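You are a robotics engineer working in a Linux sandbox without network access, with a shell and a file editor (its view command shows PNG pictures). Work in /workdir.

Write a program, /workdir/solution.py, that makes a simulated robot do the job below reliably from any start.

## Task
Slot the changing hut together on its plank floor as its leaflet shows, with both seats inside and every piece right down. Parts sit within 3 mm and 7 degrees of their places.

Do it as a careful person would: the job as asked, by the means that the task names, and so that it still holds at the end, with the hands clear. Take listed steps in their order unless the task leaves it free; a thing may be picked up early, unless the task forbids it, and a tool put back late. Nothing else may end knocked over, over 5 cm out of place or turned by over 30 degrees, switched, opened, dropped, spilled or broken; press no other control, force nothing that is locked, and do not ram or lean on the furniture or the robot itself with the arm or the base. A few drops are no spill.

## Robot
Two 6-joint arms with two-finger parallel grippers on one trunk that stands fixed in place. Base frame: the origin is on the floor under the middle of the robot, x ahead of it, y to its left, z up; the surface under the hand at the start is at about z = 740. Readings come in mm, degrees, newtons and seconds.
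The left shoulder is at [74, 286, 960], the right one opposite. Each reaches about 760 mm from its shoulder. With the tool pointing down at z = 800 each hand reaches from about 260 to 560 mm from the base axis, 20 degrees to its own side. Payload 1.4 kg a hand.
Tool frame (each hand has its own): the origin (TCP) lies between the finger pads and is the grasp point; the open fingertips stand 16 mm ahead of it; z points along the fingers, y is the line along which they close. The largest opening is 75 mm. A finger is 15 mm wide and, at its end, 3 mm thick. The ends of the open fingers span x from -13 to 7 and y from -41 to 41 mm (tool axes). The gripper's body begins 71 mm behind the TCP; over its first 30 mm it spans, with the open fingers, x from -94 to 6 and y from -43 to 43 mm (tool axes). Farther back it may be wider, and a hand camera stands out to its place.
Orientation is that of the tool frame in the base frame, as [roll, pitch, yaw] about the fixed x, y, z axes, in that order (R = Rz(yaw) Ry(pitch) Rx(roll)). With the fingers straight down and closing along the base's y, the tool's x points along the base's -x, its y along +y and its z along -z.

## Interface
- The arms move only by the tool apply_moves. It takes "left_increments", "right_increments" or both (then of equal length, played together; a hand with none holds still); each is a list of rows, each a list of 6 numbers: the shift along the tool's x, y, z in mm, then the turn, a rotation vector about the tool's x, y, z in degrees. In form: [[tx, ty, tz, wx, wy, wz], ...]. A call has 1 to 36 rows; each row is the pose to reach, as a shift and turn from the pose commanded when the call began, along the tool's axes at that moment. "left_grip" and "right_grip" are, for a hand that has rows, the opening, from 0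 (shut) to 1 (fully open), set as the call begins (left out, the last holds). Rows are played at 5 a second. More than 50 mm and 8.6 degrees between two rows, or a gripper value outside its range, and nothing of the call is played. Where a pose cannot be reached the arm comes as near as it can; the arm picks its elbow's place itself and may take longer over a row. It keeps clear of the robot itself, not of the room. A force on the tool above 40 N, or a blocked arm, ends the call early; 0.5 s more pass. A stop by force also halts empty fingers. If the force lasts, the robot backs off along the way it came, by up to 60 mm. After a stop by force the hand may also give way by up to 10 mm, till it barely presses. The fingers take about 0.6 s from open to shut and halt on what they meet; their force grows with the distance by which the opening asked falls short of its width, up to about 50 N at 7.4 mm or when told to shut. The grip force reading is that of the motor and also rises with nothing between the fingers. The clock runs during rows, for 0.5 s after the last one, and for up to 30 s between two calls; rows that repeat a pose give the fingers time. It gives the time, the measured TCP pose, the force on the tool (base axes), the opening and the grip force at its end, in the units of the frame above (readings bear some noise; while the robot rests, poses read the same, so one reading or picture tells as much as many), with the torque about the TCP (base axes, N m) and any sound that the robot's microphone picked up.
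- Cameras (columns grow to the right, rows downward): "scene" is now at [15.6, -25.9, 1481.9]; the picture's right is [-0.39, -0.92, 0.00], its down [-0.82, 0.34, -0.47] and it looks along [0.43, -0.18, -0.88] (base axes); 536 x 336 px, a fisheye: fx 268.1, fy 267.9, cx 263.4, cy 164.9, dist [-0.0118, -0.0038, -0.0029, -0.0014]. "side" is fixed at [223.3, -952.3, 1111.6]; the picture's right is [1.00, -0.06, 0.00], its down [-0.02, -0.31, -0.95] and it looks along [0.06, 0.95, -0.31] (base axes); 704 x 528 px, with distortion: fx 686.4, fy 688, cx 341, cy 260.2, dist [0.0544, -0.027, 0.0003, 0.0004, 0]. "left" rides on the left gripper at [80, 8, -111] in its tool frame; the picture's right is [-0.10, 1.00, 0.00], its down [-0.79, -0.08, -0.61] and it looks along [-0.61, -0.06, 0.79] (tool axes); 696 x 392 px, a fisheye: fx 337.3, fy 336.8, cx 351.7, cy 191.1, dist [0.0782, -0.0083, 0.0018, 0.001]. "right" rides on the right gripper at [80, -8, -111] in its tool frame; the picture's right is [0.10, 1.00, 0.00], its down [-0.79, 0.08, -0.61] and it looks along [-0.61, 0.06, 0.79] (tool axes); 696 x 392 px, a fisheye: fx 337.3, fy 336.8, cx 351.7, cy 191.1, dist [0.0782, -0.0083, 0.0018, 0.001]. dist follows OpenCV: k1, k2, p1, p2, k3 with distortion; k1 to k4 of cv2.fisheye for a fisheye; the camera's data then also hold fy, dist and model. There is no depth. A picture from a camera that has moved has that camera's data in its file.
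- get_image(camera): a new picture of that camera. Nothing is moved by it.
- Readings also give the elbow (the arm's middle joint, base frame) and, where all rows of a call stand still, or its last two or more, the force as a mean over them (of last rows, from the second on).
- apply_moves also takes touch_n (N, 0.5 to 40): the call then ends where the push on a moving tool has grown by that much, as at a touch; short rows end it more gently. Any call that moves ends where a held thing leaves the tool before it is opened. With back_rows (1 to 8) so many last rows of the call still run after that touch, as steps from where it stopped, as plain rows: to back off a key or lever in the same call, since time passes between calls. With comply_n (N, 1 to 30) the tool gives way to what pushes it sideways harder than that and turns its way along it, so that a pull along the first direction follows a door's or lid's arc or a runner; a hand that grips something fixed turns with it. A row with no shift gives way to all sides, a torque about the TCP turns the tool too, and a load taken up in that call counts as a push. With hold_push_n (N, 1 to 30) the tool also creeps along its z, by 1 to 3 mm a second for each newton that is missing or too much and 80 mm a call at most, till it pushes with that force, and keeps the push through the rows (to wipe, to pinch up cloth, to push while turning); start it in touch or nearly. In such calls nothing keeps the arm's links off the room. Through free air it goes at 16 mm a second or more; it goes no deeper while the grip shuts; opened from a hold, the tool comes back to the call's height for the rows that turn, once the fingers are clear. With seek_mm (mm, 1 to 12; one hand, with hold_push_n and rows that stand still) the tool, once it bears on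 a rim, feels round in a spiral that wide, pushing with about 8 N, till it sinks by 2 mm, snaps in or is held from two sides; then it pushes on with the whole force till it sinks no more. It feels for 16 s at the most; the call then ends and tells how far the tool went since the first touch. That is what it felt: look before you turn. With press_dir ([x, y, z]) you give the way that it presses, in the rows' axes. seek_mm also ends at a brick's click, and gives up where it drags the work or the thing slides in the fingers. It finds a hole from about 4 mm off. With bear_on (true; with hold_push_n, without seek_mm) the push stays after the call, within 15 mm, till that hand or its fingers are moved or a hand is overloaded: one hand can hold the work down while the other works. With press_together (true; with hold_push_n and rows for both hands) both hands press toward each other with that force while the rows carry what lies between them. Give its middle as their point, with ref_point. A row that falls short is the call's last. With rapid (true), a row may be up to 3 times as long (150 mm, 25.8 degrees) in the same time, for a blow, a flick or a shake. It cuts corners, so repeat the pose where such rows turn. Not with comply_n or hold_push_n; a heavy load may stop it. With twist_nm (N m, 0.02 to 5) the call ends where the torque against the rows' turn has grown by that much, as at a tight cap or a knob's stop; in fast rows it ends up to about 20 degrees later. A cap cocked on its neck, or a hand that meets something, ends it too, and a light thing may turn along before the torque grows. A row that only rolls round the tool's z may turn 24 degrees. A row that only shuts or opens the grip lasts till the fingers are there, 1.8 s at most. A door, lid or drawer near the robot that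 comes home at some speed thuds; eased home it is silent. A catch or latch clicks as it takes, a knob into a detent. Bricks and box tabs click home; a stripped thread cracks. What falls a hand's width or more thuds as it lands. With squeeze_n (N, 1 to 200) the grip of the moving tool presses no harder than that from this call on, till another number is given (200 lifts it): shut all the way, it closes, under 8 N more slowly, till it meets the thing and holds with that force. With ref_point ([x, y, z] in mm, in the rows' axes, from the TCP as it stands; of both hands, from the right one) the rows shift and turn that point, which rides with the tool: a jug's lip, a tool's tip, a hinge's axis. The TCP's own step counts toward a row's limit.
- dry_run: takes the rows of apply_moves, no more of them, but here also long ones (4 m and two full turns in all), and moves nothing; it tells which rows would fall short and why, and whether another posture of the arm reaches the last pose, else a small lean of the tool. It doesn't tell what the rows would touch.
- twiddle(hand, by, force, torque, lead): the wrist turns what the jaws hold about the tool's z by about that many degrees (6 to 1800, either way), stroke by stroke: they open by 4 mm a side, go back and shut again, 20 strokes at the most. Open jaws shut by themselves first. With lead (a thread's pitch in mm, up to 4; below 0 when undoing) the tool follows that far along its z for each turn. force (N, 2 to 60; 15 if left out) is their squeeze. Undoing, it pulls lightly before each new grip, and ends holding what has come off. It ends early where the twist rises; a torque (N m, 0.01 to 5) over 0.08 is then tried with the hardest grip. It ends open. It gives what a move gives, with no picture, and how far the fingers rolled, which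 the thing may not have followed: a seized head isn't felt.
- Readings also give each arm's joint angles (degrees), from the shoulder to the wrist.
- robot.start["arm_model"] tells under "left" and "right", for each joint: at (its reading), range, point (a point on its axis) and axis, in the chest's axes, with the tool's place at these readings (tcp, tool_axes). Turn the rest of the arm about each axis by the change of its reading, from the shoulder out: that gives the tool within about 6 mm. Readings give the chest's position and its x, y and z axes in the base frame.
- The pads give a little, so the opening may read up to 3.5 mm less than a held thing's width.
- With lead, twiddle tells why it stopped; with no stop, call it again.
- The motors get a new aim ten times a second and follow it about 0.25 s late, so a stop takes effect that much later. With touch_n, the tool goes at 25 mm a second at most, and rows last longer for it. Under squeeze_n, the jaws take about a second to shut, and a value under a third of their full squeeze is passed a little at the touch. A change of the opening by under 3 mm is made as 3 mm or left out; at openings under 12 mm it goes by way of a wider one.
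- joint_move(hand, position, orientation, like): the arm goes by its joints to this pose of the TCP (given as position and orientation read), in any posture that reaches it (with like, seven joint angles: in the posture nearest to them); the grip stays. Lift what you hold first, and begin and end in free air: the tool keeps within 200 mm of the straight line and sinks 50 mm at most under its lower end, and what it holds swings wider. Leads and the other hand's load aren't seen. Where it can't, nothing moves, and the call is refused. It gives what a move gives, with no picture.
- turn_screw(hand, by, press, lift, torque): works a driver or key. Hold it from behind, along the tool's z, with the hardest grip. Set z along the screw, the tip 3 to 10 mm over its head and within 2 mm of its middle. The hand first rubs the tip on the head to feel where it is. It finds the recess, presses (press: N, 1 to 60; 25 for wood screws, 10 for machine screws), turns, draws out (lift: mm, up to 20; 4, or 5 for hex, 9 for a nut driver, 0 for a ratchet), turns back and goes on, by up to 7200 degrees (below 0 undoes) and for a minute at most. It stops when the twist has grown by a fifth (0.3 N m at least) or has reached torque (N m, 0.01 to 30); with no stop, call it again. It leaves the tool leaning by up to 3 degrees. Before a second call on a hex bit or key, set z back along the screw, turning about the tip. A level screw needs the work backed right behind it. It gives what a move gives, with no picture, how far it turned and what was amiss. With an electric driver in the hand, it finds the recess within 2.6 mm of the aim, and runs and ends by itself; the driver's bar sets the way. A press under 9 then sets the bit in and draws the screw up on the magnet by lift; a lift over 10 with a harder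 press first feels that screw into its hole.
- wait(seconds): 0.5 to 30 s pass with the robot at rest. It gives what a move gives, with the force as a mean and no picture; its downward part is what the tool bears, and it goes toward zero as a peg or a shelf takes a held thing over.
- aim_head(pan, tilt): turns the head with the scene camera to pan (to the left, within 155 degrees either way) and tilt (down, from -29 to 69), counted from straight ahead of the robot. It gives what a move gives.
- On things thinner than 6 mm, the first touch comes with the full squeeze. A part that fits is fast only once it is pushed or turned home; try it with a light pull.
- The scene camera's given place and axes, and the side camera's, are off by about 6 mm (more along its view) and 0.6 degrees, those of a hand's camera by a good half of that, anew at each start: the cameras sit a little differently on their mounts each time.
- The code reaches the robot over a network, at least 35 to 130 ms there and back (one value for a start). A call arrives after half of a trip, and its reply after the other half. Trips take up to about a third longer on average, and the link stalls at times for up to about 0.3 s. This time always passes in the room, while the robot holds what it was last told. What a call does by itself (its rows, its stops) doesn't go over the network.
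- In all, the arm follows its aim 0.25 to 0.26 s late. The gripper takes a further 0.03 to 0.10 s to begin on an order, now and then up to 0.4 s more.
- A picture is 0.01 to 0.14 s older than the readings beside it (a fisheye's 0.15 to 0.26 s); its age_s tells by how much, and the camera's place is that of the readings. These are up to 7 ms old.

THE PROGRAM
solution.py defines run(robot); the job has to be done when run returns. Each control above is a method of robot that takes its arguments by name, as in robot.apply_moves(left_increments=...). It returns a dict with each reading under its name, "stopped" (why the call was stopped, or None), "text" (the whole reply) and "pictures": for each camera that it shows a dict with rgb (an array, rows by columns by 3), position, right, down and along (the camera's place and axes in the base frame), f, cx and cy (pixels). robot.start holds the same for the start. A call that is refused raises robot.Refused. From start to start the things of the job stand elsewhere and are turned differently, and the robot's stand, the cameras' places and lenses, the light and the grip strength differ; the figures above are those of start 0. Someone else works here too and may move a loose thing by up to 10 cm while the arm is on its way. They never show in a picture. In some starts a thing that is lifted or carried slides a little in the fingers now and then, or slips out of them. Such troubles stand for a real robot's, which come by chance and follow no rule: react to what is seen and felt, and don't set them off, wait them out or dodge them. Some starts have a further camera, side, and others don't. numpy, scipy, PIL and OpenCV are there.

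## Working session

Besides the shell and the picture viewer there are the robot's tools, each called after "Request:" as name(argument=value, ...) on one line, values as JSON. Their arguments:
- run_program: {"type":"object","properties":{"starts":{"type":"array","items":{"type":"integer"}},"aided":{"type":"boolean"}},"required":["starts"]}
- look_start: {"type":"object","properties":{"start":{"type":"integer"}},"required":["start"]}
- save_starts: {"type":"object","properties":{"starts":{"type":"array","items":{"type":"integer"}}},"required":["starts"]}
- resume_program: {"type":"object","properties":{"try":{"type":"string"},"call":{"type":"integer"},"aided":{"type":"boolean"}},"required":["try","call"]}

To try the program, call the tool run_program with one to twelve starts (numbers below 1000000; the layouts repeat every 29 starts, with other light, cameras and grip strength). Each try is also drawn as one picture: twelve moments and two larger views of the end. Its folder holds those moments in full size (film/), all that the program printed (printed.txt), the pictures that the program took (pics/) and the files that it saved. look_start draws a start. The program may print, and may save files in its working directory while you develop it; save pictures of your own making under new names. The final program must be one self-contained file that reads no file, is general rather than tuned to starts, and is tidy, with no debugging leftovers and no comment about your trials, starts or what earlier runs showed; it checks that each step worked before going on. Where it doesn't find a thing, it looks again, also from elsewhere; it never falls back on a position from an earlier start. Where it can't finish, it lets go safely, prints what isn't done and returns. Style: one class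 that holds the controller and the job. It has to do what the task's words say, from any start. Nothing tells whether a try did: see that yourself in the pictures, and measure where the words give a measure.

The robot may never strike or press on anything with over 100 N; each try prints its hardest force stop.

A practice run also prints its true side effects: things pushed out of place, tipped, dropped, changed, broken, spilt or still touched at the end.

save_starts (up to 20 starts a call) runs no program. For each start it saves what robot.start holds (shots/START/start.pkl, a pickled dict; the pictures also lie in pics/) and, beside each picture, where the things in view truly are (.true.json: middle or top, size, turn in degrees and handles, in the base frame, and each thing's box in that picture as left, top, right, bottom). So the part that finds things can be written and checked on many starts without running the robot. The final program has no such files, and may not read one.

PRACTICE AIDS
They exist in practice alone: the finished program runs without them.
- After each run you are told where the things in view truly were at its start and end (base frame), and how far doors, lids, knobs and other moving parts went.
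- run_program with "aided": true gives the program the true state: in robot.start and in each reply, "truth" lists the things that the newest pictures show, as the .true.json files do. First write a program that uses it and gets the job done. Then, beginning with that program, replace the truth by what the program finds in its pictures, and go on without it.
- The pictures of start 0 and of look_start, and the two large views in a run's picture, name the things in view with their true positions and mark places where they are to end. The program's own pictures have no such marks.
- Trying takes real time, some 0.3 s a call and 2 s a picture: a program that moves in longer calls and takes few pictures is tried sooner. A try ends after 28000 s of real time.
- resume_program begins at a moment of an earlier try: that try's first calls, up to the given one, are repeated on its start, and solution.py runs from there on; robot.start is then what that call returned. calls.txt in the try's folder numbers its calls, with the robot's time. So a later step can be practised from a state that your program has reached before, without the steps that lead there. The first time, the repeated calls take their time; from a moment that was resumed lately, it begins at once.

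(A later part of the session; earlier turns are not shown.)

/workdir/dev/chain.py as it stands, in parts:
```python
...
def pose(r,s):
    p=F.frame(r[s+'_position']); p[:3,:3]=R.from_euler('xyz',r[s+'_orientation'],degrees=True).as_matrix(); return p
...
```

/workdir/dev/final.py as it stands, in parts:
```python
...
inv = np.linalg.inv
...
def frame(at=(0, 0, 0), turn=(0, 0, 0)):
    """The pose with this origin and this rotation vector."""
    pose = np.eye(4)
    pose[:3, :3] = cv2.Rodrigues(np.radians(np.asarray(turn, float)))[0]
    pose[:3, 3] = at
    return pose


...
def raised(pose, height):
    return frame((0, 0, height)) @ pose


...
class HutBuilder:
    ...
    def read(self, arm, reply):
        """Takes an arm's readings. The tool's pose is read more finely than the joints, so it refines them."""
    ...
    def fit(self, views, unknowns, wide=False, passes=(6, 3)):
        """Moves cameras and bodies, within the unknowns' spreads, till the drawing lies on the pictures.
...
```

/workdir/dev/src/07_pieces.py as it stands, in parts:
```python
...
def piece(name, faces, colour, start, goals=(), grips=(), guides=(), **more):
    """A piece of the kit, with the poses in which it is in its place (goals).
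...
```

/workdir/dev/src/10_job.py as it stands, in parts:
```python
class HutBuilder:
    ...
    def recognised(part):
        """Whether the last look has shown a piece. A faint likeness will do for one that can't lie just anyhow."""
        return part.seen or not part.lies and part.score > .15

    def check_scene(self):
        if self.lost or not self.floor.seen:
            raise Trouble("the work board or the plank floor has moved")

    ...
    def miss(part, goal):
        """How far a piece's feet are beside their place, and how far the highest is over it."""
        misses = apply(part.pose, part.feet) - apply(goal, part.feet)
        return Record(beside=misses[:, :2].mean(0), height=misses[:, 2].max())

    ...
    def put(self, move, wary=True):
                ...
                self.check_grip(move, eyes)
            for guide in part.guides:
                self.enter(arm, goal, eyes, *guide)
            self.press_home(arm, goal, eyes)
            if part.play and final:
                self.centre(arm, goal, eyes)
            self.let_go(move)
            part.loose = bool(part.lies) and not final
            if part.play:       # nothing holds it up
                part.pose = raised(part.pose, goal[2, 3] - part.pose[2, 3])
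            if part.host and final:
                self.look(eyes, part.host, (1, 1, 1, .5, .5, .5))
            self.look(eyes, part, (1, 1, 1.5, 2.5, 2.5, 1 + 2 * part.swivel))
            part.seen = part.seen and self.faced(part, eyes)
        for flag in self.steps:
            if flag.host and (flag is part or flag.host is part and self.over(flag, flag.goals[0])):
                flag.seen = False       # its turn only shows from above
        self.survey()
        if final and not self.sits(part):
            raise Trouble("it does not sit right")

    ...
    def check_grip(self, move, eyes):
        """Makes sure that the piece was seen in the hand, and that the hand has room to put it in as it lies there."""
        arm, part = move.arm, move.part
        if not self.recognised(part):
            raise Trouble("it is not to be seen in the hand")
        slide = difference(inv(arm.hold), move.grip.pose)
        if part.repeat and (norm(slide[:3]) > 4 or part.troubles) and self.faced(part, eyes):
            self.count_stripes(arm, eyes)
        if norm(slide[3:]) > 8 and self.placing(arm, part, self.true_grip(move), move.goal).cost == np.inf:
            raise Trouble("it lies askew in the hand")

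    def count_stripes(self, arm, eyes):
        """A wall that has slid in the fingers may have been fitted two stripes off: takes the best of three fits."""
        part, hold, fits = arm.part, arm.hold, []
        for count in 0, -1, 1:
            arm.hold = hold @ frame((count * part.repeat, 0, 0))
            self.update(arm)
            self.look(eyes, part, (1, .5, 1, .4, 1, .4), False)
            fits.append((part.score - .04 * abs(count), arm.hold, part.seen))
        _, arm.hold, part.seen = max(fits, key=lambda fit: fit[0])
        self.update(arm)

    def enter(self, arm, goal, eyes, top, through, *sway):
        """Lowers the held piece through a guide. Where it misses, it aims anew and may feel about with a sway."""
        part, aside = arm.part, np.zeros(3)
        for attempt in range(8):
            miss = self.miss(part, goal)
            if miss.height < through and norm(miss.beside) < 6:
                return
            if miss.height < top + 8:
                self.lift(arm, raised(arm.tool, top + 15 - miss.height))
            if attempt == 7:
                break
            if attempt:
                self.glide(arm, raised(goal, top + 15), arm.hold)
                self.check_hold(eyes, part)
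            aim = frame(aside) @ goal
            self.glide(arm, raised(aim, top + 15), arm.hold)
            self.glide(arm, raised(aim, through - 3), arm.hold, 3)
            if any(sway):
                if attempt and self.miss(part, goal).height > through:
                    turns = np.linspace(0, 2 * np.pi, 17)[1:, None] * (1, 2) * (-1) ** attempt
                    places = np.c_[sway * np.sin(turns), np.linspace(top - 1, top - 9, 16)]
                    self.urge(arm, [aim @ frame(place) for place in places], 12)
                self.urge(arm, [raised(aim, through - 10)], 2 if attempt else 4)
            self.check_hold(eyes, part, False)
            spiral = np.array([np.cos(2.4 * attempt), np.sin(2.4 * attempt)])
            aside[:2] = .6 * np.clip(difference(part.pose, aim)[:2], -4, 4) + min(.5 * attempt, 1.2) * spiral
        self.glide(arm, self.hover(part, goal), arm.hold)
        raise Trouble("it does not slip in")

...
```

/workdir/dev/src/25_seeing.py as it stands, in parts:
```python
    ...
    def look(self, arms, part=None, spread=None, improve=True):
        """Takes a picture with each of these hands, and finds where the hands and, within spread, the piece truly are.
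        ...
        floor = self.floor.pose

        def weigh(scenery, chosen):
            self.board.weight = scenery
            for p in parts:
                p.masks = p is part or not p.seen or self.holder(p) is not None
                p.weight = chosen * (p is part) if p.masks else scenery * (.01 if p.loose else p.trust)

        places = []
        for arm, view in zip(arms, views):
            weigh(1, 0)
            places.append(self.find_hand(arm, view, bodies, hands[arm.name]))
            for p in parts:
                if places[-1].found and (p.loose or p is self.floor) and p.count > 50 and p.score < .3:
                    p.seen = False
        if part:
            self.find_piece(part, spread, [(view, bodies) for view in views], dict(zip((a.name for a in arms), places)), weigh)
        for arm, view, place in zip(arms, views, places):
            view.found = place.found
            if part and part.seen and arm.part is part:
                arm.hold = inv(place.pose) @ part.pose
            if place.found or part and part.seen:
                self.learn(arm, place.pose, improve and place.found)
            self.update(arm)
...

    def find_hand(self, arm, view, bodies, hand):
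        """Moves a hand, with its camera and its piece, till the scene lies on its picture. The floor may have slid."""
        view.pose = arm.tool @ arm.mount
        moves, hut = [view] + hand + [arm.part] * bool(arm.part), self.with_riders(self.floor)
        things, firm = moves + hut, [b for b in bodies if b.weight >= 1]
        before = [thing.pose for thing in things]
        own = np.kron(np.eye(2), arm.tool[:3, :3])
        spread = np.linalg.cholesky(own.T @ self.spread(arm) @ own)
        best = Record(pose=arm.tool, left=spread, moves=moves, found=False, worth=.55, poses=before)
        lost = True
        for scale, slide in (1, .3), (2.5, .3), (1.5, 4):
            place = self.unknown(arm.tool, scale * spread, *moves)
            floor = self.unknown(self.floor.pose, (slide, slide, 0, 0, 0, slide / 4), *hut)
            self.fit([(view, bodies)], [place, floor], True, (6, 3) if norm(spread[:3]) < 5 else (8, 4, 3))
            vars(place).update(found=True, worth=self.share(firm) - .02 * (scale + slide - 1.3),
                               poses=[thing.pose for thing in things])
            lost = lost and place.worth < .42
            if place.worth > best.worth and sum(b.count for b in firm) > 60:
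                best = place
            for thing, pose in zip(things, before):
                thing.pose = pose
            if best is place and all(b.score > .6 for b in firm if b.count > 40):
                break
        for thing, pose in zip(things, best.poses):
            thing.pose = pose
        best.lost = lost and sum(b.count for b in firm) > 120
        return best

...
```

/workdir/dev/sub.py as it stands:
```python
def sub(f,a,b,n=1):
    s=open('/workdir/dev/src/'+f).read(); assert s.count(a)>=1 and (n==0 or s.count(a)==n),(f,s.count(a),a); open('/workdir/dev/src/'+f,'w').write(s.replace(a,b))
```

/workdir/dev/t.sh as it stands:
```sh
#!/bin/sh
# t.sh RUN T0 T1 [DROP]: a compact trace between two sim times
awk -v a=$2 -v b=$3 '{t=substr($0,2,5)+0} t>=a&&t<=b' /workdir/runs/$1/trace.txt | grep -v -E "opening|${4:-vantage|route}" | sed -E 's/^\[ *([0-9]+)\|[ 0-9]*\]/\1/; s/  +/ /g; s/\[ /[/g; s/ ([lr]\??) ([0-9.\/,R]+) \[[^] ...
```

```bash
cd /workdir; dev/t.sh 029_start88 505 880 'route' 200 | grep -v -E "^[0-9]+ glide" | cut -c1-200
```

```text
505 DONE gable 58 floor [.2 .3 0 0 0 0]
505 PLAN c184 plain wall right final=True cost 5.8 w3 from [115.0 -195.0 60.0] y90 p50 r0 to [70.3 50.3 73.0] y90 p50 r0
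548 look#164 c188 r .94/209,.94/138 | .07/146 moved [0 0 0 0 0 0] togoal [-245.0 -45.1 -13.0 0 0 .1]
548 look#165 c189 r .93/204,.93/138 | .11/347 moved [0 0 0 0 0 0] togoal [-244.8 -45.2 -13.0 0 0 .1]
548 TROUBLE The plain wall: it is no longer where it was seen.
548 FIND plain wall
556 look#168 c192 r 1.00/257,.95/234 | 1.00/286 moved [-.1 -1.2 .5 -5.7 0 0] togoal [-245.3 -46.6 -12.5 -5.7 0 .1]
556 PLAN c192 plain wall right final=True cost 3.6 w3 from [109.7 -205.1 53.1] y95 p40 r-7 to [70.2 40.3 66.0] y90 p40 r0
593 look#171 c195 r .87/243,.94/132 | .58/146 moved [0 0 0 .3 0 .1] togoal [-245.1 -46.6 -12.5 -5.4 0 .2]
602 shut c198 gap 2.6
603 shut c199 gap 2.6
610 vantage [-70.4 122.5 125.5] y-5 p55 r0
623 look#181 c206 l .99/140,.98/227 r .94/217,.98/85 | .85/723 inhand [-1.2 .1 .8 -.3 -.7 .2] togoal [2.7 1.0 97.3 -2.5 -2.0 -.7]
623 look#182 c208 l .99/140,.97/239 r .94/216,.99/85 | .85/726 inhand [-.1 0 0 0 0 0] togoal [2.6 1.0 97.2 -2.4 -2.1 -.7]
623 look#183 c210 l .99/138,.98/238 r .94/218,.98/86 | .73/705 inhand [-.1 -.1 .4 .1 0 .1] togoal [-18.3 1.5 96.4 -2.5 -2.0 -.8]
623 look#184 c212 l .98/139,.98/237 r .94/215,.98/85 | .70/711 inhand [-.1 0 .4 0 .1 0] togoal [23.1 1.0 97.7 -2.4 -1.9 -.8]
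640 shake c215 e33 off [2.6 5.5 15.7] togoal [8.2 -4.5 72.2 -1.8 -2.6 .3]
640 look#188 c217 l .97/149,.97/225 r .94/206,.43/35 | .85/702 inhand [.2 0 -.3 -.1 -.1 0] togoal [8.4 -4.7 73.4 -1.8 -2.9 .3]
649 shake c220 e33 off [-.4 -.2 -2.8] togoal [8.7 -4.8 90.8 -2.7 -3.3 -.5]
650 look#193 c223 l .97/146,.98/227 r .94/215,.88/97 | .85/734 inhand [0 0 -.1 0 0 0] togoal [-.9 0 94.9 -2.5 -1.3 -.8]
662 shake c226 e33 off [1.9 .6 .6] togoal [-1.8 -.2 58.7 -.6 0 0]
662 look#197 c228 l .97/148,.97/230 r .94/206,.74/72 | .84/604 inhand [1.1 0 .9 0 -2.7 0] togoal [1.1 -.4 56.0 -.7 -2.6 -.1]
674 shake c231 e35 off [.5 3.4 12.9] togoal [4.6 -1.4 32.2 -.8 -1.0 0]
674 look#201 c233 l .96/145,.97/238 r .85/172,.25/134 | .87/696 inhand [-.2 0 -1.4 0 5.8 -.1] togoal [0 -.7 38.3 -.8 4.8 .3]
681 look#205 c238 l .94/133,.00/0 r .90/151,.00/0 | .88/661 inhand [-.3 0 .1 0 -.1 0] togoal [-2.0 .2 44.3 .3 .6 .1]
692 shake c241 e48 off [.5 2.9 5.9] togoal [3.9 -1.0 25.5 -.8 -.6 .3]
692 look#209 c243 l .96/134,.00/0 r .89/102,.00/0 | .80/767 inhand [-.2 0 .8 .1 6.4 .1] togoal [-3.3 -.1 31.5 -.4 5.8 0]
698 look#213 c248 l .96/132,.00/0 r .89/91,.00/0 | .82/779 inhand [-.3 -.1 .2 0 -.1 0] togoal [-3.6 .5 44.4 .5 .9 -.2]
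718 shake c252 e54 off [.8 -.5 6.0] togoal [2.3 .1 34.7 -.1 -.5 -.3]
722 shake c253 e56 off [.6 3.3 12.0] togoal [6.9 -.3 31.2 -.6 -1.2 -.1]
722 look#219 c255 l .95/131,.00/0 r .99/75,.00/0 | .94/1012 inhand [-1.6 .1 -2.1 -.1 6.1 0] togoal [1.6 -.5 37.9 -.8 4.9 -.2]
728 look#223 c260 l .96/132,.00/0 r 1.00/68,.00/0 | .88/956 inhand [1.3 0 1.0 -.1 -.3 -.1] togoal [-2.3 .4 45.3 .8 .7 -.1]
747 shake c264 e62 off [.8 0 -2.8] togoal [-.5 -.3 26.4 -.2 .3 -.1]
751 shake c265 e63 off [-.1 .9 .2] togoal [.8 .3 20.1 -.3 -.1 .2]
751 look#229 c267 l .95/129,.00/0 r 1.00/73,.00/0 | .96/748 inhand [-1.3 .1 -1.0 0 1.9 -.2] togoal [-.4 -.8 22.3 -.6 1.7 .2]
759 shake c268 e66 off [2.4 1.0 19.5] togoal [2.4 -2.3 13.4 -.2 -1.3 -.5]
759 look#231 c270 l .95/130,.00/0 r 1.00/70,.00/0 | .97/506 inhand [.1 .2 0 .5 .7 .3] togoal [.3 -2.0 14.4 -.2 -.8 -1.2]
766 shake c271 e65 off [2.7 .1 20.7] togoal [1.9 -2.1 13.6 .2 -1.6 -.6]
766 look#233 c273 l .95/131,.00/0 r .99/70,.00/0 | .96/517 inhand [-.1 .1 -.2 .5 1.3 .1] togoal [.1 -1.8 15.0 .1 -.3 -1.2]
774 shake c274 e65 off [2.9 -.5 24.5] togoal [1.1 -2.1 14.5 .2 -1.5 -.9]
774 look#235 c276 l .95/132,.00/0 r .97/71,.00/0 | .97/474 inhand [-.4 .3 -.7 0 .3 .2] togoal [.4 -1.6 15.6 .4 -1.1 -1.1]
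782 shake c277 e65 off [2.8 -.7 28.5] togoal [1.3 -1.7 15.2 .4 -1.9 -.9]
782 look#237 c279 l .95/131,.00/0 r .97/72,.00/0 | .96/479 inhand [.1 .1 0 .2 1.1 .1] togoal [.2 -1.5 16.2 .5 -.8 -1.1]
788 look#241 c284 l .98/136,.00/0 r? 1.00/55,.00/0 | .56/357 moved [-4.1 2.8 -3.9 -1.8 2.6 1.3] togoal [-2.6 -3.2 15.5 -2.3 1.3 .1]
796 FIND plank floor
810 look#246 c289 l .94/369,.00/0 | .97/1087 moved [1.6 -.1 0 0 .2 .3] togoal [0 70.0 0 0 0 -90.0]
810 spot roof [-26.9 -358.2 -16.4 -.6 .7 93.3]
810 TROUBLE The plain wall: it does not sit right.
810 PLAN c289 plain wall right final=True cost 5.9 w3 from [71.3 -29.3 95.8] y92 p44 r-3 to [71.2 -28.5 79.7] y90 p45 r0
854 look#250 c293 r .98/176,.97/145 | .51/90 moved [-.2 -.3 0 1.1 0 .2] togoal [-2.6 -3.2 15.5 -1.2 1.3 .4]
863 shut c296 gap 0
864 shut c297 gap 0
869 TROUBLE The plain wall: the fingers missed it.
869 FIND plain wall
876 look#260 c303 r .99/470,.84/260 | .97/206 moved [1.8 3.4 -15.0 .1 -1.4 -.1] togoal [-.9 -.7 .4 -1.1 0 .2]
876 DONE plain wall 371 floor [.7 1.1 0 0 .2 0]
876 PLAN c303 doorway wall right final=True cost 2.2 w3 from [62.9 -214.8 52.4] y92 p25 r-5 to [-9.0 31.1 66.0] y90 p25 r0
```

```bash
cd /workdir; python3 dev/vis.py 029_start88 201r 237l 237r 241l -d 2>&1 | tail -3
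```

```text
(no output)
```

View /tmp/v.png

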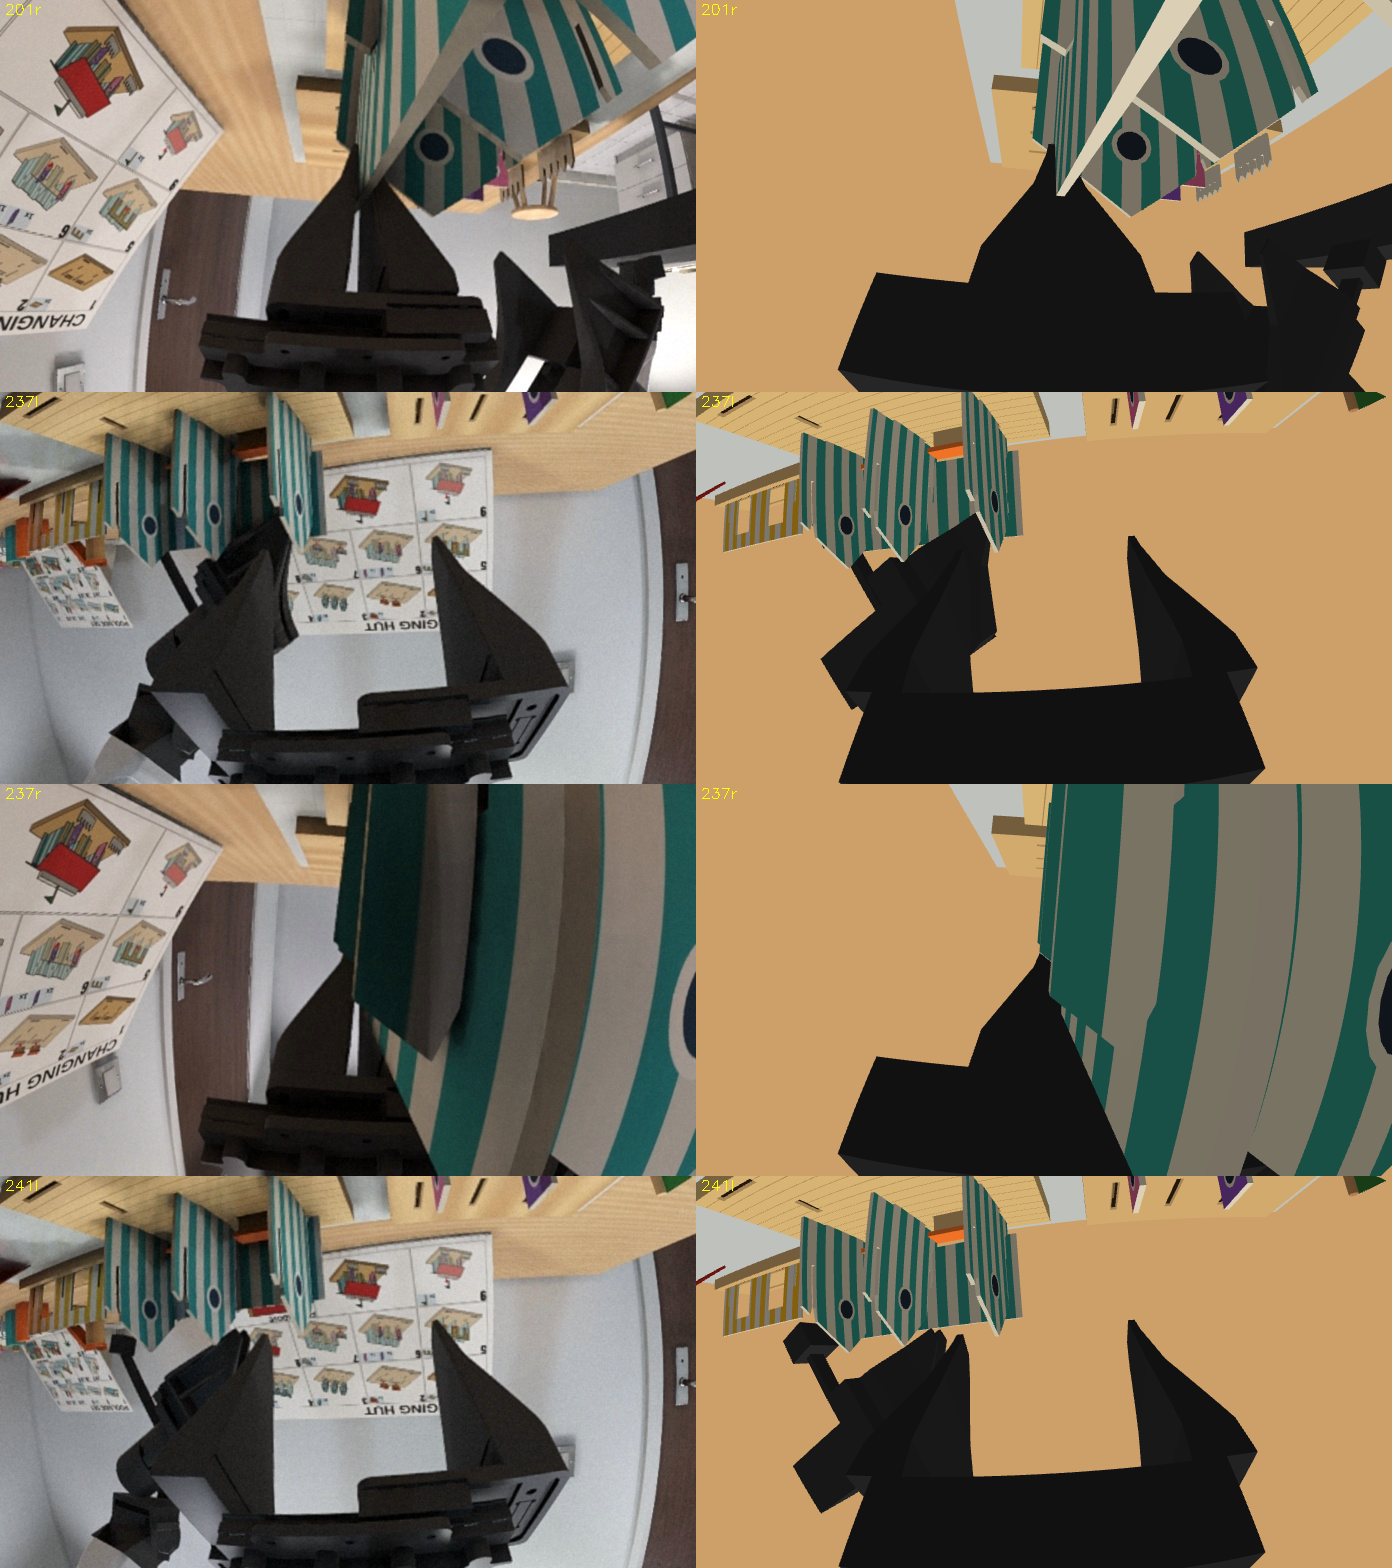

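```bash
cd /workdir; python3 - <<'E'
import sys; sys.path.insert(0,'/workdir/dev')
from sub import sub
sub('10_job.py','''            if part.play:       # nothing holds it up
                part.pose = raised(part.pose, goal[2, 3] - part.pose[2, 3])
''','')
sub('10_job.py','''            self.look(eyes, part, (1, 1, 1.5, 2.5, 2.5, 1 + 2 * part.swivel))
''','''            dropped = [goal.copy()] * int(self.miss(part, goal).height > 3)
            self.choose(eyes, part, dropped + [part.pose], (1, 1, 1.5, 2.5, 2.5, 1 + 2 * part.swivel))
''')
sub('10_job.py','''            self.count_stripes(arm, eyes)
''','''            shifted = [part.pose @ frame((count * part.repeat, 0, 0)) for count in (0, -1, 1)]
            self.choose(eyes, part, shifted, (1, .5, 1, .4, 1, .4))     # it may have been fitted two stripes off
''')
s=open('dev/src/10_job.py').read()
a=s.index('    def count_stripes'); b=s.index('    def enter')
open('dev/src/10_job.py','w').write(s[:a]+s[b:])
sub('25_seeing.py','''    def find_hand(self''','''    def choose(self, arms, part, poses, spread):
        """Looks for a piece at each of these poses. It keeps the first fit unless another is clearly better."""
        holder, fits = self.holder(part), []
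        for part.pose in poses:
            if holder:
                holder.hold = inv(holder.tool) @ part.pose
            self.look(arms, part, spread, not fits)
            fits.append((part.score - .04 * bool(fits), part.pose, part.seen))
        _, part.pose, part.seen = max(fits, key=lambda fit: fit[0])
        if holder:
            holder.hold = inv(holder.tool) @ part.pose

    def find_hand(self''')
sub('25_seeing.py','''        places = []
        for arm, view in zip(arms, views):
            weigh(1, 0)
            places.append(self.find_hand(arm, view, bodies, hands[arm.name]))
            for p in parts:
                if places[-1].found and (p.loose or p is self.floor) and p.count > 50 and p.score < .3:
                    p.seen = False
''','''        places, scores = [], []
        for arm, view in zip(arms, views):
            weigh(1, 0)
            places.append(self.find_hand(arm, view, bodies, hands[arm.name]))
            scores.append([p.score if places[-1].found and p.count > 50 else -1 for p in parts])
        for p, score in zip(parts, np.max(scores, 0)):
            if (p.loose or p is self.floor) and 0 <= score < .3:
                p.seen = False
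''')
E
dev/build.sh; dev/t.sh 029_start72 1085 1200 'XXX' 200 | grep -v -E "^[0-9]+ glide" | cut -c1-200; echo; dev/t.sh 029_start64 120 185 'XXX' 200 | grep -v -E "^[0-9]+ glide" | cut -c1-200; echo;  dev/t.sh 029_start70 660 790 'route' 200 | grep -v -E "^[0-9]+ glide" | cut -c1-200
```

```text
1088 shut c384 gap 2.9
1090 shut c385 gap 2.3
1093 route left -> [-82.5 72.3 50.6] y-90 p10 r0 top 88
1096 vantage [-257.5 -108.8 152.1] y-20 p25 r0
1107 look#342 c392 r .75/550,1.00/147 l 1.00/103,.99/765 | .88/73 inhand [-.6 .3 -.7 0 -.2 0] togoal [1.1 3.7 26.7 .3 -.6 -.4]
1119 shake c395 e110 off [0 .3 5.3] togoal [.4 0 .3 -.1 -.2 .3]
1119 look#346 c397 r .75/543,.98/128 l .99/114,.99/747 | .73/66 inhand [-.2 0 .4 -.1 .1 0] togoal [.1 0 -.2 -.2 -.2 .3]
1126 look#350 c402 r .77/564,1.00/144 l 1.00/105,.96/703 | .68/103 moved [-.3 .3 .4 .8 -.8 -.9] togoal [.4 0 .5 .6 -1.0 -.5]
1133 DONE fence 67 floor [-.2 -1.0 0 0 0 -.2]
1133 PLAN c403 roof right final=True cost 3.0 w14 from [-38.4 -244.4 44.8] y90 p55 r0 to [29.8 -.4 127.0] y90 p55 r-0
1146 route left -> [-192.3 379.5 277.6] y38 p26 r-1 top 278
1152 route right -> [-38.4 -293.3 79.5] y90 p55 r0 None
1152 TROUBLE The roof: the right arm has no clear way.
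1152 PLAN c405 roof right final=True cost 2.7 w14 from [-38.4 -244.4 44.8] y90 p50 r0 to [29.8 -.4 127.0] y90 p50 r-0
1164 route right -> [-38.4 -290.1 83.6] y90 p50 r0 top 278
1170 look#356 c408 r .98/380,.97/77 | .84/215 moved [2.0 -.3 .5 -.1 .3 .2] togoal [-242.5 67.9 -81.8 .1 .6 .2]
1185 shut c413 gap 13.9
1186 shut c414 gap 13.3
1189 route right -> [30.3 -.5 163.4] y90 p50 r-0 top 201
1195 vantage [-125.2 148.7 182.7] y20 p40 r-0

126 look#36 c43 r .98/288,.94/793 l .88/286,.93/1153 | .91/94 moved [-.7 .4 -.3 -.7 .5 -.5] togoal [.5 -.9 .9 -1.6 -.7 -.5]
132 DONE seat 97 floor [-.9 0 0 0 0 0]
132 PLAN c44 seat right final=True cost 3.2 w46 from [-158.5 -159.8 21.3] y-4 p5 r-0 to [48.1 -35.0 26.0] y-0 p5 r0
143 route left -> [-88.9 422.6 274.9] y36 p23 r-0 top 275
148 route right -> [-163.7 -159.4 81.1] y-4 p5 r-0 top 280
153 look#41 c48 r 1.00/199,.95/387 | .00/0 moved [0 0 0 0 0 0] togoal [-125.1 206.9 -4.6 0 0 -4.1]
153 look#42 c49 r 1.00/195,.95/363 | .00/0 moved [0 0 0 0 0 0] togoal [-125.2 207.0 -4.6 0 0 -4.1]
153 TROUBLE The seat: it is no longer where it was seen.
153 FIND seat
156 route right -> [-167.8 -149.7 152.6] y-0 p-10 r-0 top 153
158 look#45 c52 r .71/154,1.00/297 | 1.00/49 moved [.5 -.5 -.6 -1.4 .4 .1] togoal [-124.6 206.7 -5.3 -1.4 .4 -4.0]
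158 PLAN c52 seat right final=False cost 2.7 w46 from [-157.8 -159.1 15.7] y-4 p1 r-0 to [-45.3 .2 32.0] y-30 p0 r0
172 route right -> [-159.2 -158.6 75.7] y-4 p1 r-0 top 152
174 look#48 c55 r 1.00/163,.96/426 | 1.00/24 moved [0 -.5 -.5 .1 0 -.3] togoal [-194.0 16.5 -16.8 -1.4 .1 25.7]

662 look#208 c239 l 1.00/261,.97/351 | .94/62 moved [0 -.1 0 .1 0 -.2] togoal [-24.3 272.7 -2.0 .1 0 -.1]
676 shut c244 gap 2.7
678 shut c245 gap 2.0
686 vantage [-16.4 -265.0 106.5] y30 p40 r-0
696 look#220 c252 r .98/457,.98/323 l 1.00/351,.92/884 | .71/154 inhand [-.8 -.1 0 -.6 .3 -.1] togoal [-17.6 .1 25.7 .4 .6 .4]
708 shake c255 e77 off [-.8 -.5 5.1] togoal [-.5 -.4 .2 .2 -.3 -.1]
708 look#224 c257 r .98/454,.99/328 l .99/299,.93/1252 | .74/122 inhand [.7 0 -.2 .1 -1.1 -.1] togoal [.4 .1 0 .1 -1.3 0]
715 look#228 c262 r .98/462,.98/322 l 1.00/331,.94/812 | .76/168 moved [.9 -3.3 .4 3.8 1.1 2.0] togoal [.1 1.0 -.1 4.6 -.2 2.0]
721 TROUBLE The purple door: it does not sit right.
721 DONE purple door 73 floor [.1 -1.2 0 0 0 .1]
721 PLAN c263 pink door left final=True cost 2.1 w3 from [-66.0 170.0 50.0] y0 p40 r0 to [-41.9 51.8 52.0] y0 p40 r-0
727 look#232 c266 l 1.00/325,.96/499 | .92/59 moved [0 -.1 0 -.4 0 0] togoal [-24.0 118.5 -2.0 -.4 0 -.1]
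742 shut c271 gap 2.7
743 shut c272 gap 2.3
751 vantage [-204.1 -108.1 79.8] y105 p55 r-0
764 look#244 c279 r .84/105,.94/262 l .99/344,.95/966 | .74/151 inhand [-.1 -.1 0 -.1 .5 -.1] togoal [-17.4 1.9 25.3 .2 1.1 0]
776 shake c282 e106 off [-.5 0 4.7] togoal [-.3 0 -.3 0 -.2 0]
776 look#248 c284 r .89/102,.96/238 l .96/395,.96/1172 | .75/128 inhand [.5 0 -.3 -.5 -.2 .1] togoal [-.8 .5 .2 .6 -.5 .2]
783 look#252 c289 r .88/100,.93/236 l 1.00/310,.97/799 | .88/123 moved [.3 .6 -.6 .2 .4 .2] togoal [-.5 .8 -.2 .7 -.1 .4]
```

```bash
cd /workdir; python3 - <<'E'
import sys; sys.path.insert(0,'/workdir/dev')
from sub import sub
sub('10_job.py','''        """Whether the last look has shown a piece. A faint likeness will do for one that can't lie just anyhow."""
        return part.seen or not part.lies and part.score > .15
''','''        """Whether the last look has shown a piece. A faint likeness will do for one that can't lie just anyhow.

        One that is hidden from there is trusted once it has been looked for again from elsewhere.
        """
        return part.seen or not part.lies and part.score > .15 or part.count <= 12 and part.troubles
''')
E
dev/build.sh dev; timeout 570 dev/mockall.sh 8 4
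```

```text
8: The fence: it lies askew in the hand. FAILED fence Not in place: fence. ['8'] sim 1048 real 421 pics 159 ['fence']  hits 6
4: The hut is built. ['4'] sim 783 real 278 pics 123 []  hits 3
```

```bash
cd /workdir; grep -E "HIT|TROUBLE|PLAN" /tmp/mock/8/trace.txt | cut -c1-170; awk '/PLAN.*fence/{p=1} p' /tmp/mock/8/trace.txt | head -40 | cut -c1-260
```

```text
[   24|  29] PLAN c16 seat right final=False cost 0.7 w20 from [-137.1 -250.9   18.5] y-3 p0 r-0 to [-45.0  -0.0  34.0] y-60 p-0 r0 (4.4s)
[   70|  44] PLAN c41 seat left final=True cost 0.0 w20 from [-44.6   0.1  33.9] y-60 p10 r0 to [50.0 35.0 23.0] y-90 p10 r0 (4.0s)
[  123| 107] PLAN c67 seat right final=False cost 3.7 w28 from [-143.7 -383.0   -0.8] y-15 p-15 r-5 to [-51.4 -11.2  21.2] y-31 p-15 r-5 (52.4s)
[  176| 128] PLAN c93 seat right final=False cost 5.8 w46 from [-61.9 -29.1  18.7] y60 p40 r-0 to [-44.7  -0.5  36.4] y-60 p-33 r-0 (7.9s)
[  229| 145] PLAN c118 seat left final=True cost 0.0 w20 from [-44.9  -0.4  34.0] y-150 p10 r0 to [ 50.0 -35.0  23.0] y-90 p10 r-0 (4.7s)
[  285| 159] PLAN c145 gable left final=True cost 0.0 w3 from [ 60.0 170.0  88.0] y0 p10 r0 to [ 30.0 -70.0  90.0] y-0 p10 r0 (2.0s)
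[  337| 172] PLAN c170 gable left final=True cost 0.0 w3 from [ 60.0 220.0  88.0] y0 p10 r0 to [30.0  0.0 90.0] y0 p10 r-0 (1.8s)
[  387| 185] PLAN c195 gable left final=True cost 0.0 w3 from [ 60.0 270.0  88.0] y0 p10 r0 to [30.0 70.0 90.0] y0 p10 r-0 (1.9s)
[  438| 212] PLAN c220 plain wall right final=True cost 2.5 w3 from [ 115.0 -275.0   53.0] y90 p30 r0 to [ 70.0 -29.9  66.0] y90 p30 r0 (15.5s)
[  507| 243] PLAN c254 doorway wall right final=True cost 2.3 w3 from [  68.0 -285.0   53.0] y90 p20 r0 to [-10.0 -39.9  66.0] y90 p20 r0 (14.2s)
[  571| 267] PLAN c287 purple door left final=True cost 1.8 w3 from [-67.0 220.0  55.0] y0 p15 r0 to [-43.1 -53.0  57.0] y-0 p15 r0 (8.0s)
[  629| 285] PLAN c313 pink door left final=False cost 0.7 w3 from [-55.0 170.0  44.0] y0 p10 r0 to [ 60.0 220.0  43.0] y0 p10 r0 (7.5s)
[  678| 303] PLAN c338 pink door left final=True cost 1.5 w3 from [ 48.6 220.2  55.0] y-0 p20 r0 to [-43.0  53.0  57.0] y0 p20 r-0 (6.6s)
[  723| 316] PLAN c363 fence right final=True cost 1.7 w3 from [-135.0  180.0   22.0] y90 p35 r0 to [-83.0 -71.9  24.0] y90 p35 r-0 (1.3s)
[  778| 331] PLAN c389 fence right final=True cost 1.7 w3 from [-135.0  270.0   22.0] y90 p35 r0 to [-83.0  72.2  24.0] y90 p35 r-0 (2.4s)
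[  786| 332]   mock: HIT right -4.9 [-117.7  274.5   -9.1] None
[  812| 339] TROUBLE The fence: it lies askew in the hand.
[  826| 346] TROUBLE The fence: it lies askew in the hand.
[  854| 357] PLAN c427 fence right final=True cost 4.7 w3 from [-135.0  270.0   22.0] y90 p35 r0 to [-83.0  72.1  24.0] y90 p35 r0 (2.4s)
[  860| 358]   mock: HIT right -1.5 [-119.9  274.5   -5.5] None
[  860| 358]   mock: HIT right -4.7 [-117.8  274.3   -9.3] None
[  886| 365] TROUBLE The fence: it lies askew in the hand.
[  898| 372] TROUBLE The fence: it lies askew in the hand.
[  927| 386] PLAN c465 roof right final=True cost 1.0 w14 from [ -38.1 -245.0   45.1] y90 p25 r0 to [ 30.0   0.8 127.0] y90 p25 r0 (5.1s)
[  937| 387]   mock: HIT right -3.9 [ -18.6 -248.5   25.8] None
[  937| 387]   mock: HIT right -7.3 [ -18.8 -246.1   21.3] None
[  937| 387]   mock: HIT right -8.1 [ -19.3 -244.6   20.6] None
[  973| 400] PLAN c490 flag left final=True cost 0.0 w6 from [-55.0 292.7  24.9] y90 p21 r0 to [ 30.0  -0.6 152.0] y-90 p23 r0 (1.6s)
[  723| 316] PLAN c363 fence right final=True cost 1.7 w3 from [-135.0  180.0   22.0] y90 p35 r0 to [-83.0 -71.9  24.0] y90 p35 r-0 (1.3s)
[  723| 316]     opening 37.0
[  725| 316]   route left -> [-84.4 383.2 297.0] y37 p29 r-3 top 297 (0.1s)
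[  729| 317]   route right -> [-135.0  145.6   71.1] y90 p35 r-0 top 277 (0.2s)
[  737| 318]   look#320 c367 r 1.00/413,0.00/0 [ 0.0 -0.0 -0.1 -0.0 -0.0  0.0] | 1.00/61 moved [ 0.0 -0.0  0.0 -0.0  0.0 -0.0] togoal [251.9  52.0  -2.0  -0.0   0.0  -0.0]
[  739| 318]     glide c368 e73 off [0.8 0.1 0.5] F [0 0 0]
[  742| 318]     glide c369 e70 off [ 0.1 -0.5 -0.4] F [0 0 0]
[  743| 318]   shut c370 gap 2.3000013924743357
[  745| 318]   shut c371 gap 2.3000013924743357
[  748| 318]     glide c373 e68 off [-0.2  0.3  0.6] F [0 0 0] togoal [252.3  52.5  26.6   0.0  -0.1   0.0]
[  748| 318]   route right -> [-83.0 -71.7  51.5] y90 p35 r-0 top 124 (0.2s)
[  752| 323]   vantage [-219.3   76.7  189.8] y-5 p25 r0 (5.0s)
[  758| 325]   look#330 c378 l 1.00/144,1.00/135 [ 0.2  0.0 -0.1 -0.0  0.0  0.0] r 1.00/138,1.00/770 [ 0.0  0.0  0.1 -0.0 -0.0 -0.0] | 0.99/83 inhand [-1.1 -0.1 -0.3 -0.2 -0.1 -0.2] togoal [ 0.9 -0.7 28.2 -0.1 -0.1  0.2]
[  759| 325]     glide c379 e130 off [0.2 0.2 0.3] F [0 0 0] togoal [ 0.3 -0.2 25.3 -0.1 -0.1  0.1]
[  762| 325]     glide c380 e131 off [-0.4 -0.4 -0.3] F [0 0 0] togoal [-0.4  0.5  1.7  0.1  0.1 -0.1]
[  768| 325]     shake c381 e131 off [-0.7 -0.5  5.0] F [0 0 0] togoal [-0.6  0.7  0.0  0.1  0.1  0.1]
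[  768| 327]   look#334 c383 l 1.00/147,1.00/114 [-0.0  0.1  0.0  0.0  0.0  0.0] r 1.00/184,1.00/620 [-0.0 -0.1  0.0  0.0  0.0  0.0] | 0.98/59 inhand [-0.0  0.0 -0.1 -0.1 -0.1 -0.1] togoal [-0.6  0.7  0.1  0.1  0.1  0.1]
[  769| 327]     opening 29.0
[  773| 327]     glide c386 e133 off [0.2 0.0 0.1] F [0 0 0]
[  773| 328]   look#338 c388 l 1.00/163,1.00/127 [-0.0  0.1  0.0  0.0  0.0 -0.0] r 1.00/230,1.00/549 [-0.1  0.0 -0.0  0.0 -0.0 -0.0] | 1.00/106 moved [ 0.4 -1.2 -0.3  0.0 -0.2 -0.2] togoal [-0.0  0.0 -0.1  0.2 -0.1  0.1]
[  778| 328] DONE fence 54 floor [-0.0  0.2  0.0  0.0  0.0  0.0]
[  778| 331] PLAN c389 fence right final=True cost 1.7 w3 from [-135.0  270.0   22.0] y90 p35 r0 to [-83.0  72.2  24.0] y90 p35 r-0 (2.4s)
[  778| 331]     opening 35.0
[  779| 331]   route right -> [-135.0  235.5   71.1] y90 p38 r-1 top 107 (0.5s)
[  783| 332]   look#342 c392 r 0.92/169,0.00/0 [-0.2 -0.0  0.0 -0.1  0.0  0.0] | 1.00/61 moved [ 0.0 -0.0  0.0  0.1  0.0  0.0] togoal [197.8  52.0  -2.0   0.1   0.0   0.0]
[  786| 332]     glide c393 e37 off [ 0.7 -0.4 -0.3] F [0 0 0]
[  786| 332]   mock: HIT right -4.9 [-117.7  274.5   -9.1] None
[  789| 332]     glide c394 e37 off [ 0.2 -0.3 -0.4] F [0 0 0]
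[  790| 332]   shut c395 gap 2.3009463685073577
[  791| 332]   shut c396 gap 2.3009463685073577
[  794| 332]     glide c398 e37 off [-0.3 -0.1 -0.3] F [0 0 0] togoal [197.9  50.8  25.8  -2.4  -0.6  -1.7]
[  794| 332]   route right -> [-83.0  72.0  50.8] y90 p44 r-0 top 91 (0.1s)
[  798| 337]   vantage [169.0 114.7 153.2] y-105 p25 r2 (4.9s)
[  806| 339]   look#352 c403 l 1.00/377,1.00/418 [ 0.1 -0.1  0.0 -0.0  0.0 -0.0] r 1.00/234,1.00/317 [ 0.0  0.0 -0.1  0.0  0.0  0.0] | 1.00/97 inhand [-0.6 -0.1  0.3 -0.2  0.0 -0.2] togoal [ 0.6 -0.4 26.8  0.0  0.0  0.2]
[  812| 339] TROUBLE The fence: it lies askew in the hand.
[  814| 339]   shut c405 gap 2.3009463685073577
[  814| 344]   vantage [ 96.7 175.7 122.7] y-80 p25 r-0 (4.9s)
[  820| 346]   look#357 c409 l 1.00/406,1.00/370 [ 0.0 -0.1 -0.0 -0.0  0.0 -0.0] r 1.00/238,1.00/318 [ 0.1  0.1  0.1 -0.0  0.0 -0.0] | 1.00/91 inhand [ 0.0  0.0  0.0  0.0  0.1 -0.0] togoal [ 0.6 -0.4 27.0 -0.0  0.1  0.2]
[  826| 346] TROUBLE The fence: it lies askew in the hand.
[  827| 346]   shut c411 gap 2.3009463685073577
```

```bash
cd /workdir; ls dev dev/src; wc -l dev/src/*; cat dev/build.sh
```

```text
dev:
base0.py
build.sh
camlib.py
chain.py
e1.py
e10.py
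e11.py
e12.py
e13.py
e14.py
e2.py
e3.py
e4.py
e5.py
e6.py
e7.py
e8.py
e9.py
ends.py
final.py
fl.py
joints.py
mock.py
mockall.sh
osc.py
plot.py
reach.py
rf.py
seats.py
sheet.py
src
src_v1
src_v2
src_v3
src_v4
src_v5
src_v6
src_v7
src_v8
src_v8b
sub.py
sum.py
t.sh
tab.py
tr.sh
trace.py
vis.py
watch.py

dev/src:
00_head.py
05_kit.py
07_pieces.py
10_job.py
15_arms.py
17_plan.py
20_vision.py
25_seeing.py
90_run.py
  116 dev/src/00_head.py
  209 dev/src/05_kit.py
   82 dev/src/07_pieces.py
  358 dev/src/10_job.py
  217 dev/src/15_arms.py
  244 dev/src/17_plan.py
  246 dev/src/20_vision.py
  251 dev/src/25_seeing.py
    3 dev/src/90_run.py
 1726 total
#!/bin/sh
# build.sh [dev]: concatenates the sources
cd /workdir
cat dev/src/*.py > dev/final.py
if [ "$1" = dev ]; then cat dev/final.py dev/trace.py $2 > solution.py; elif [ "$1" = final ]; then cp dev/final.py solution.py; fi
```

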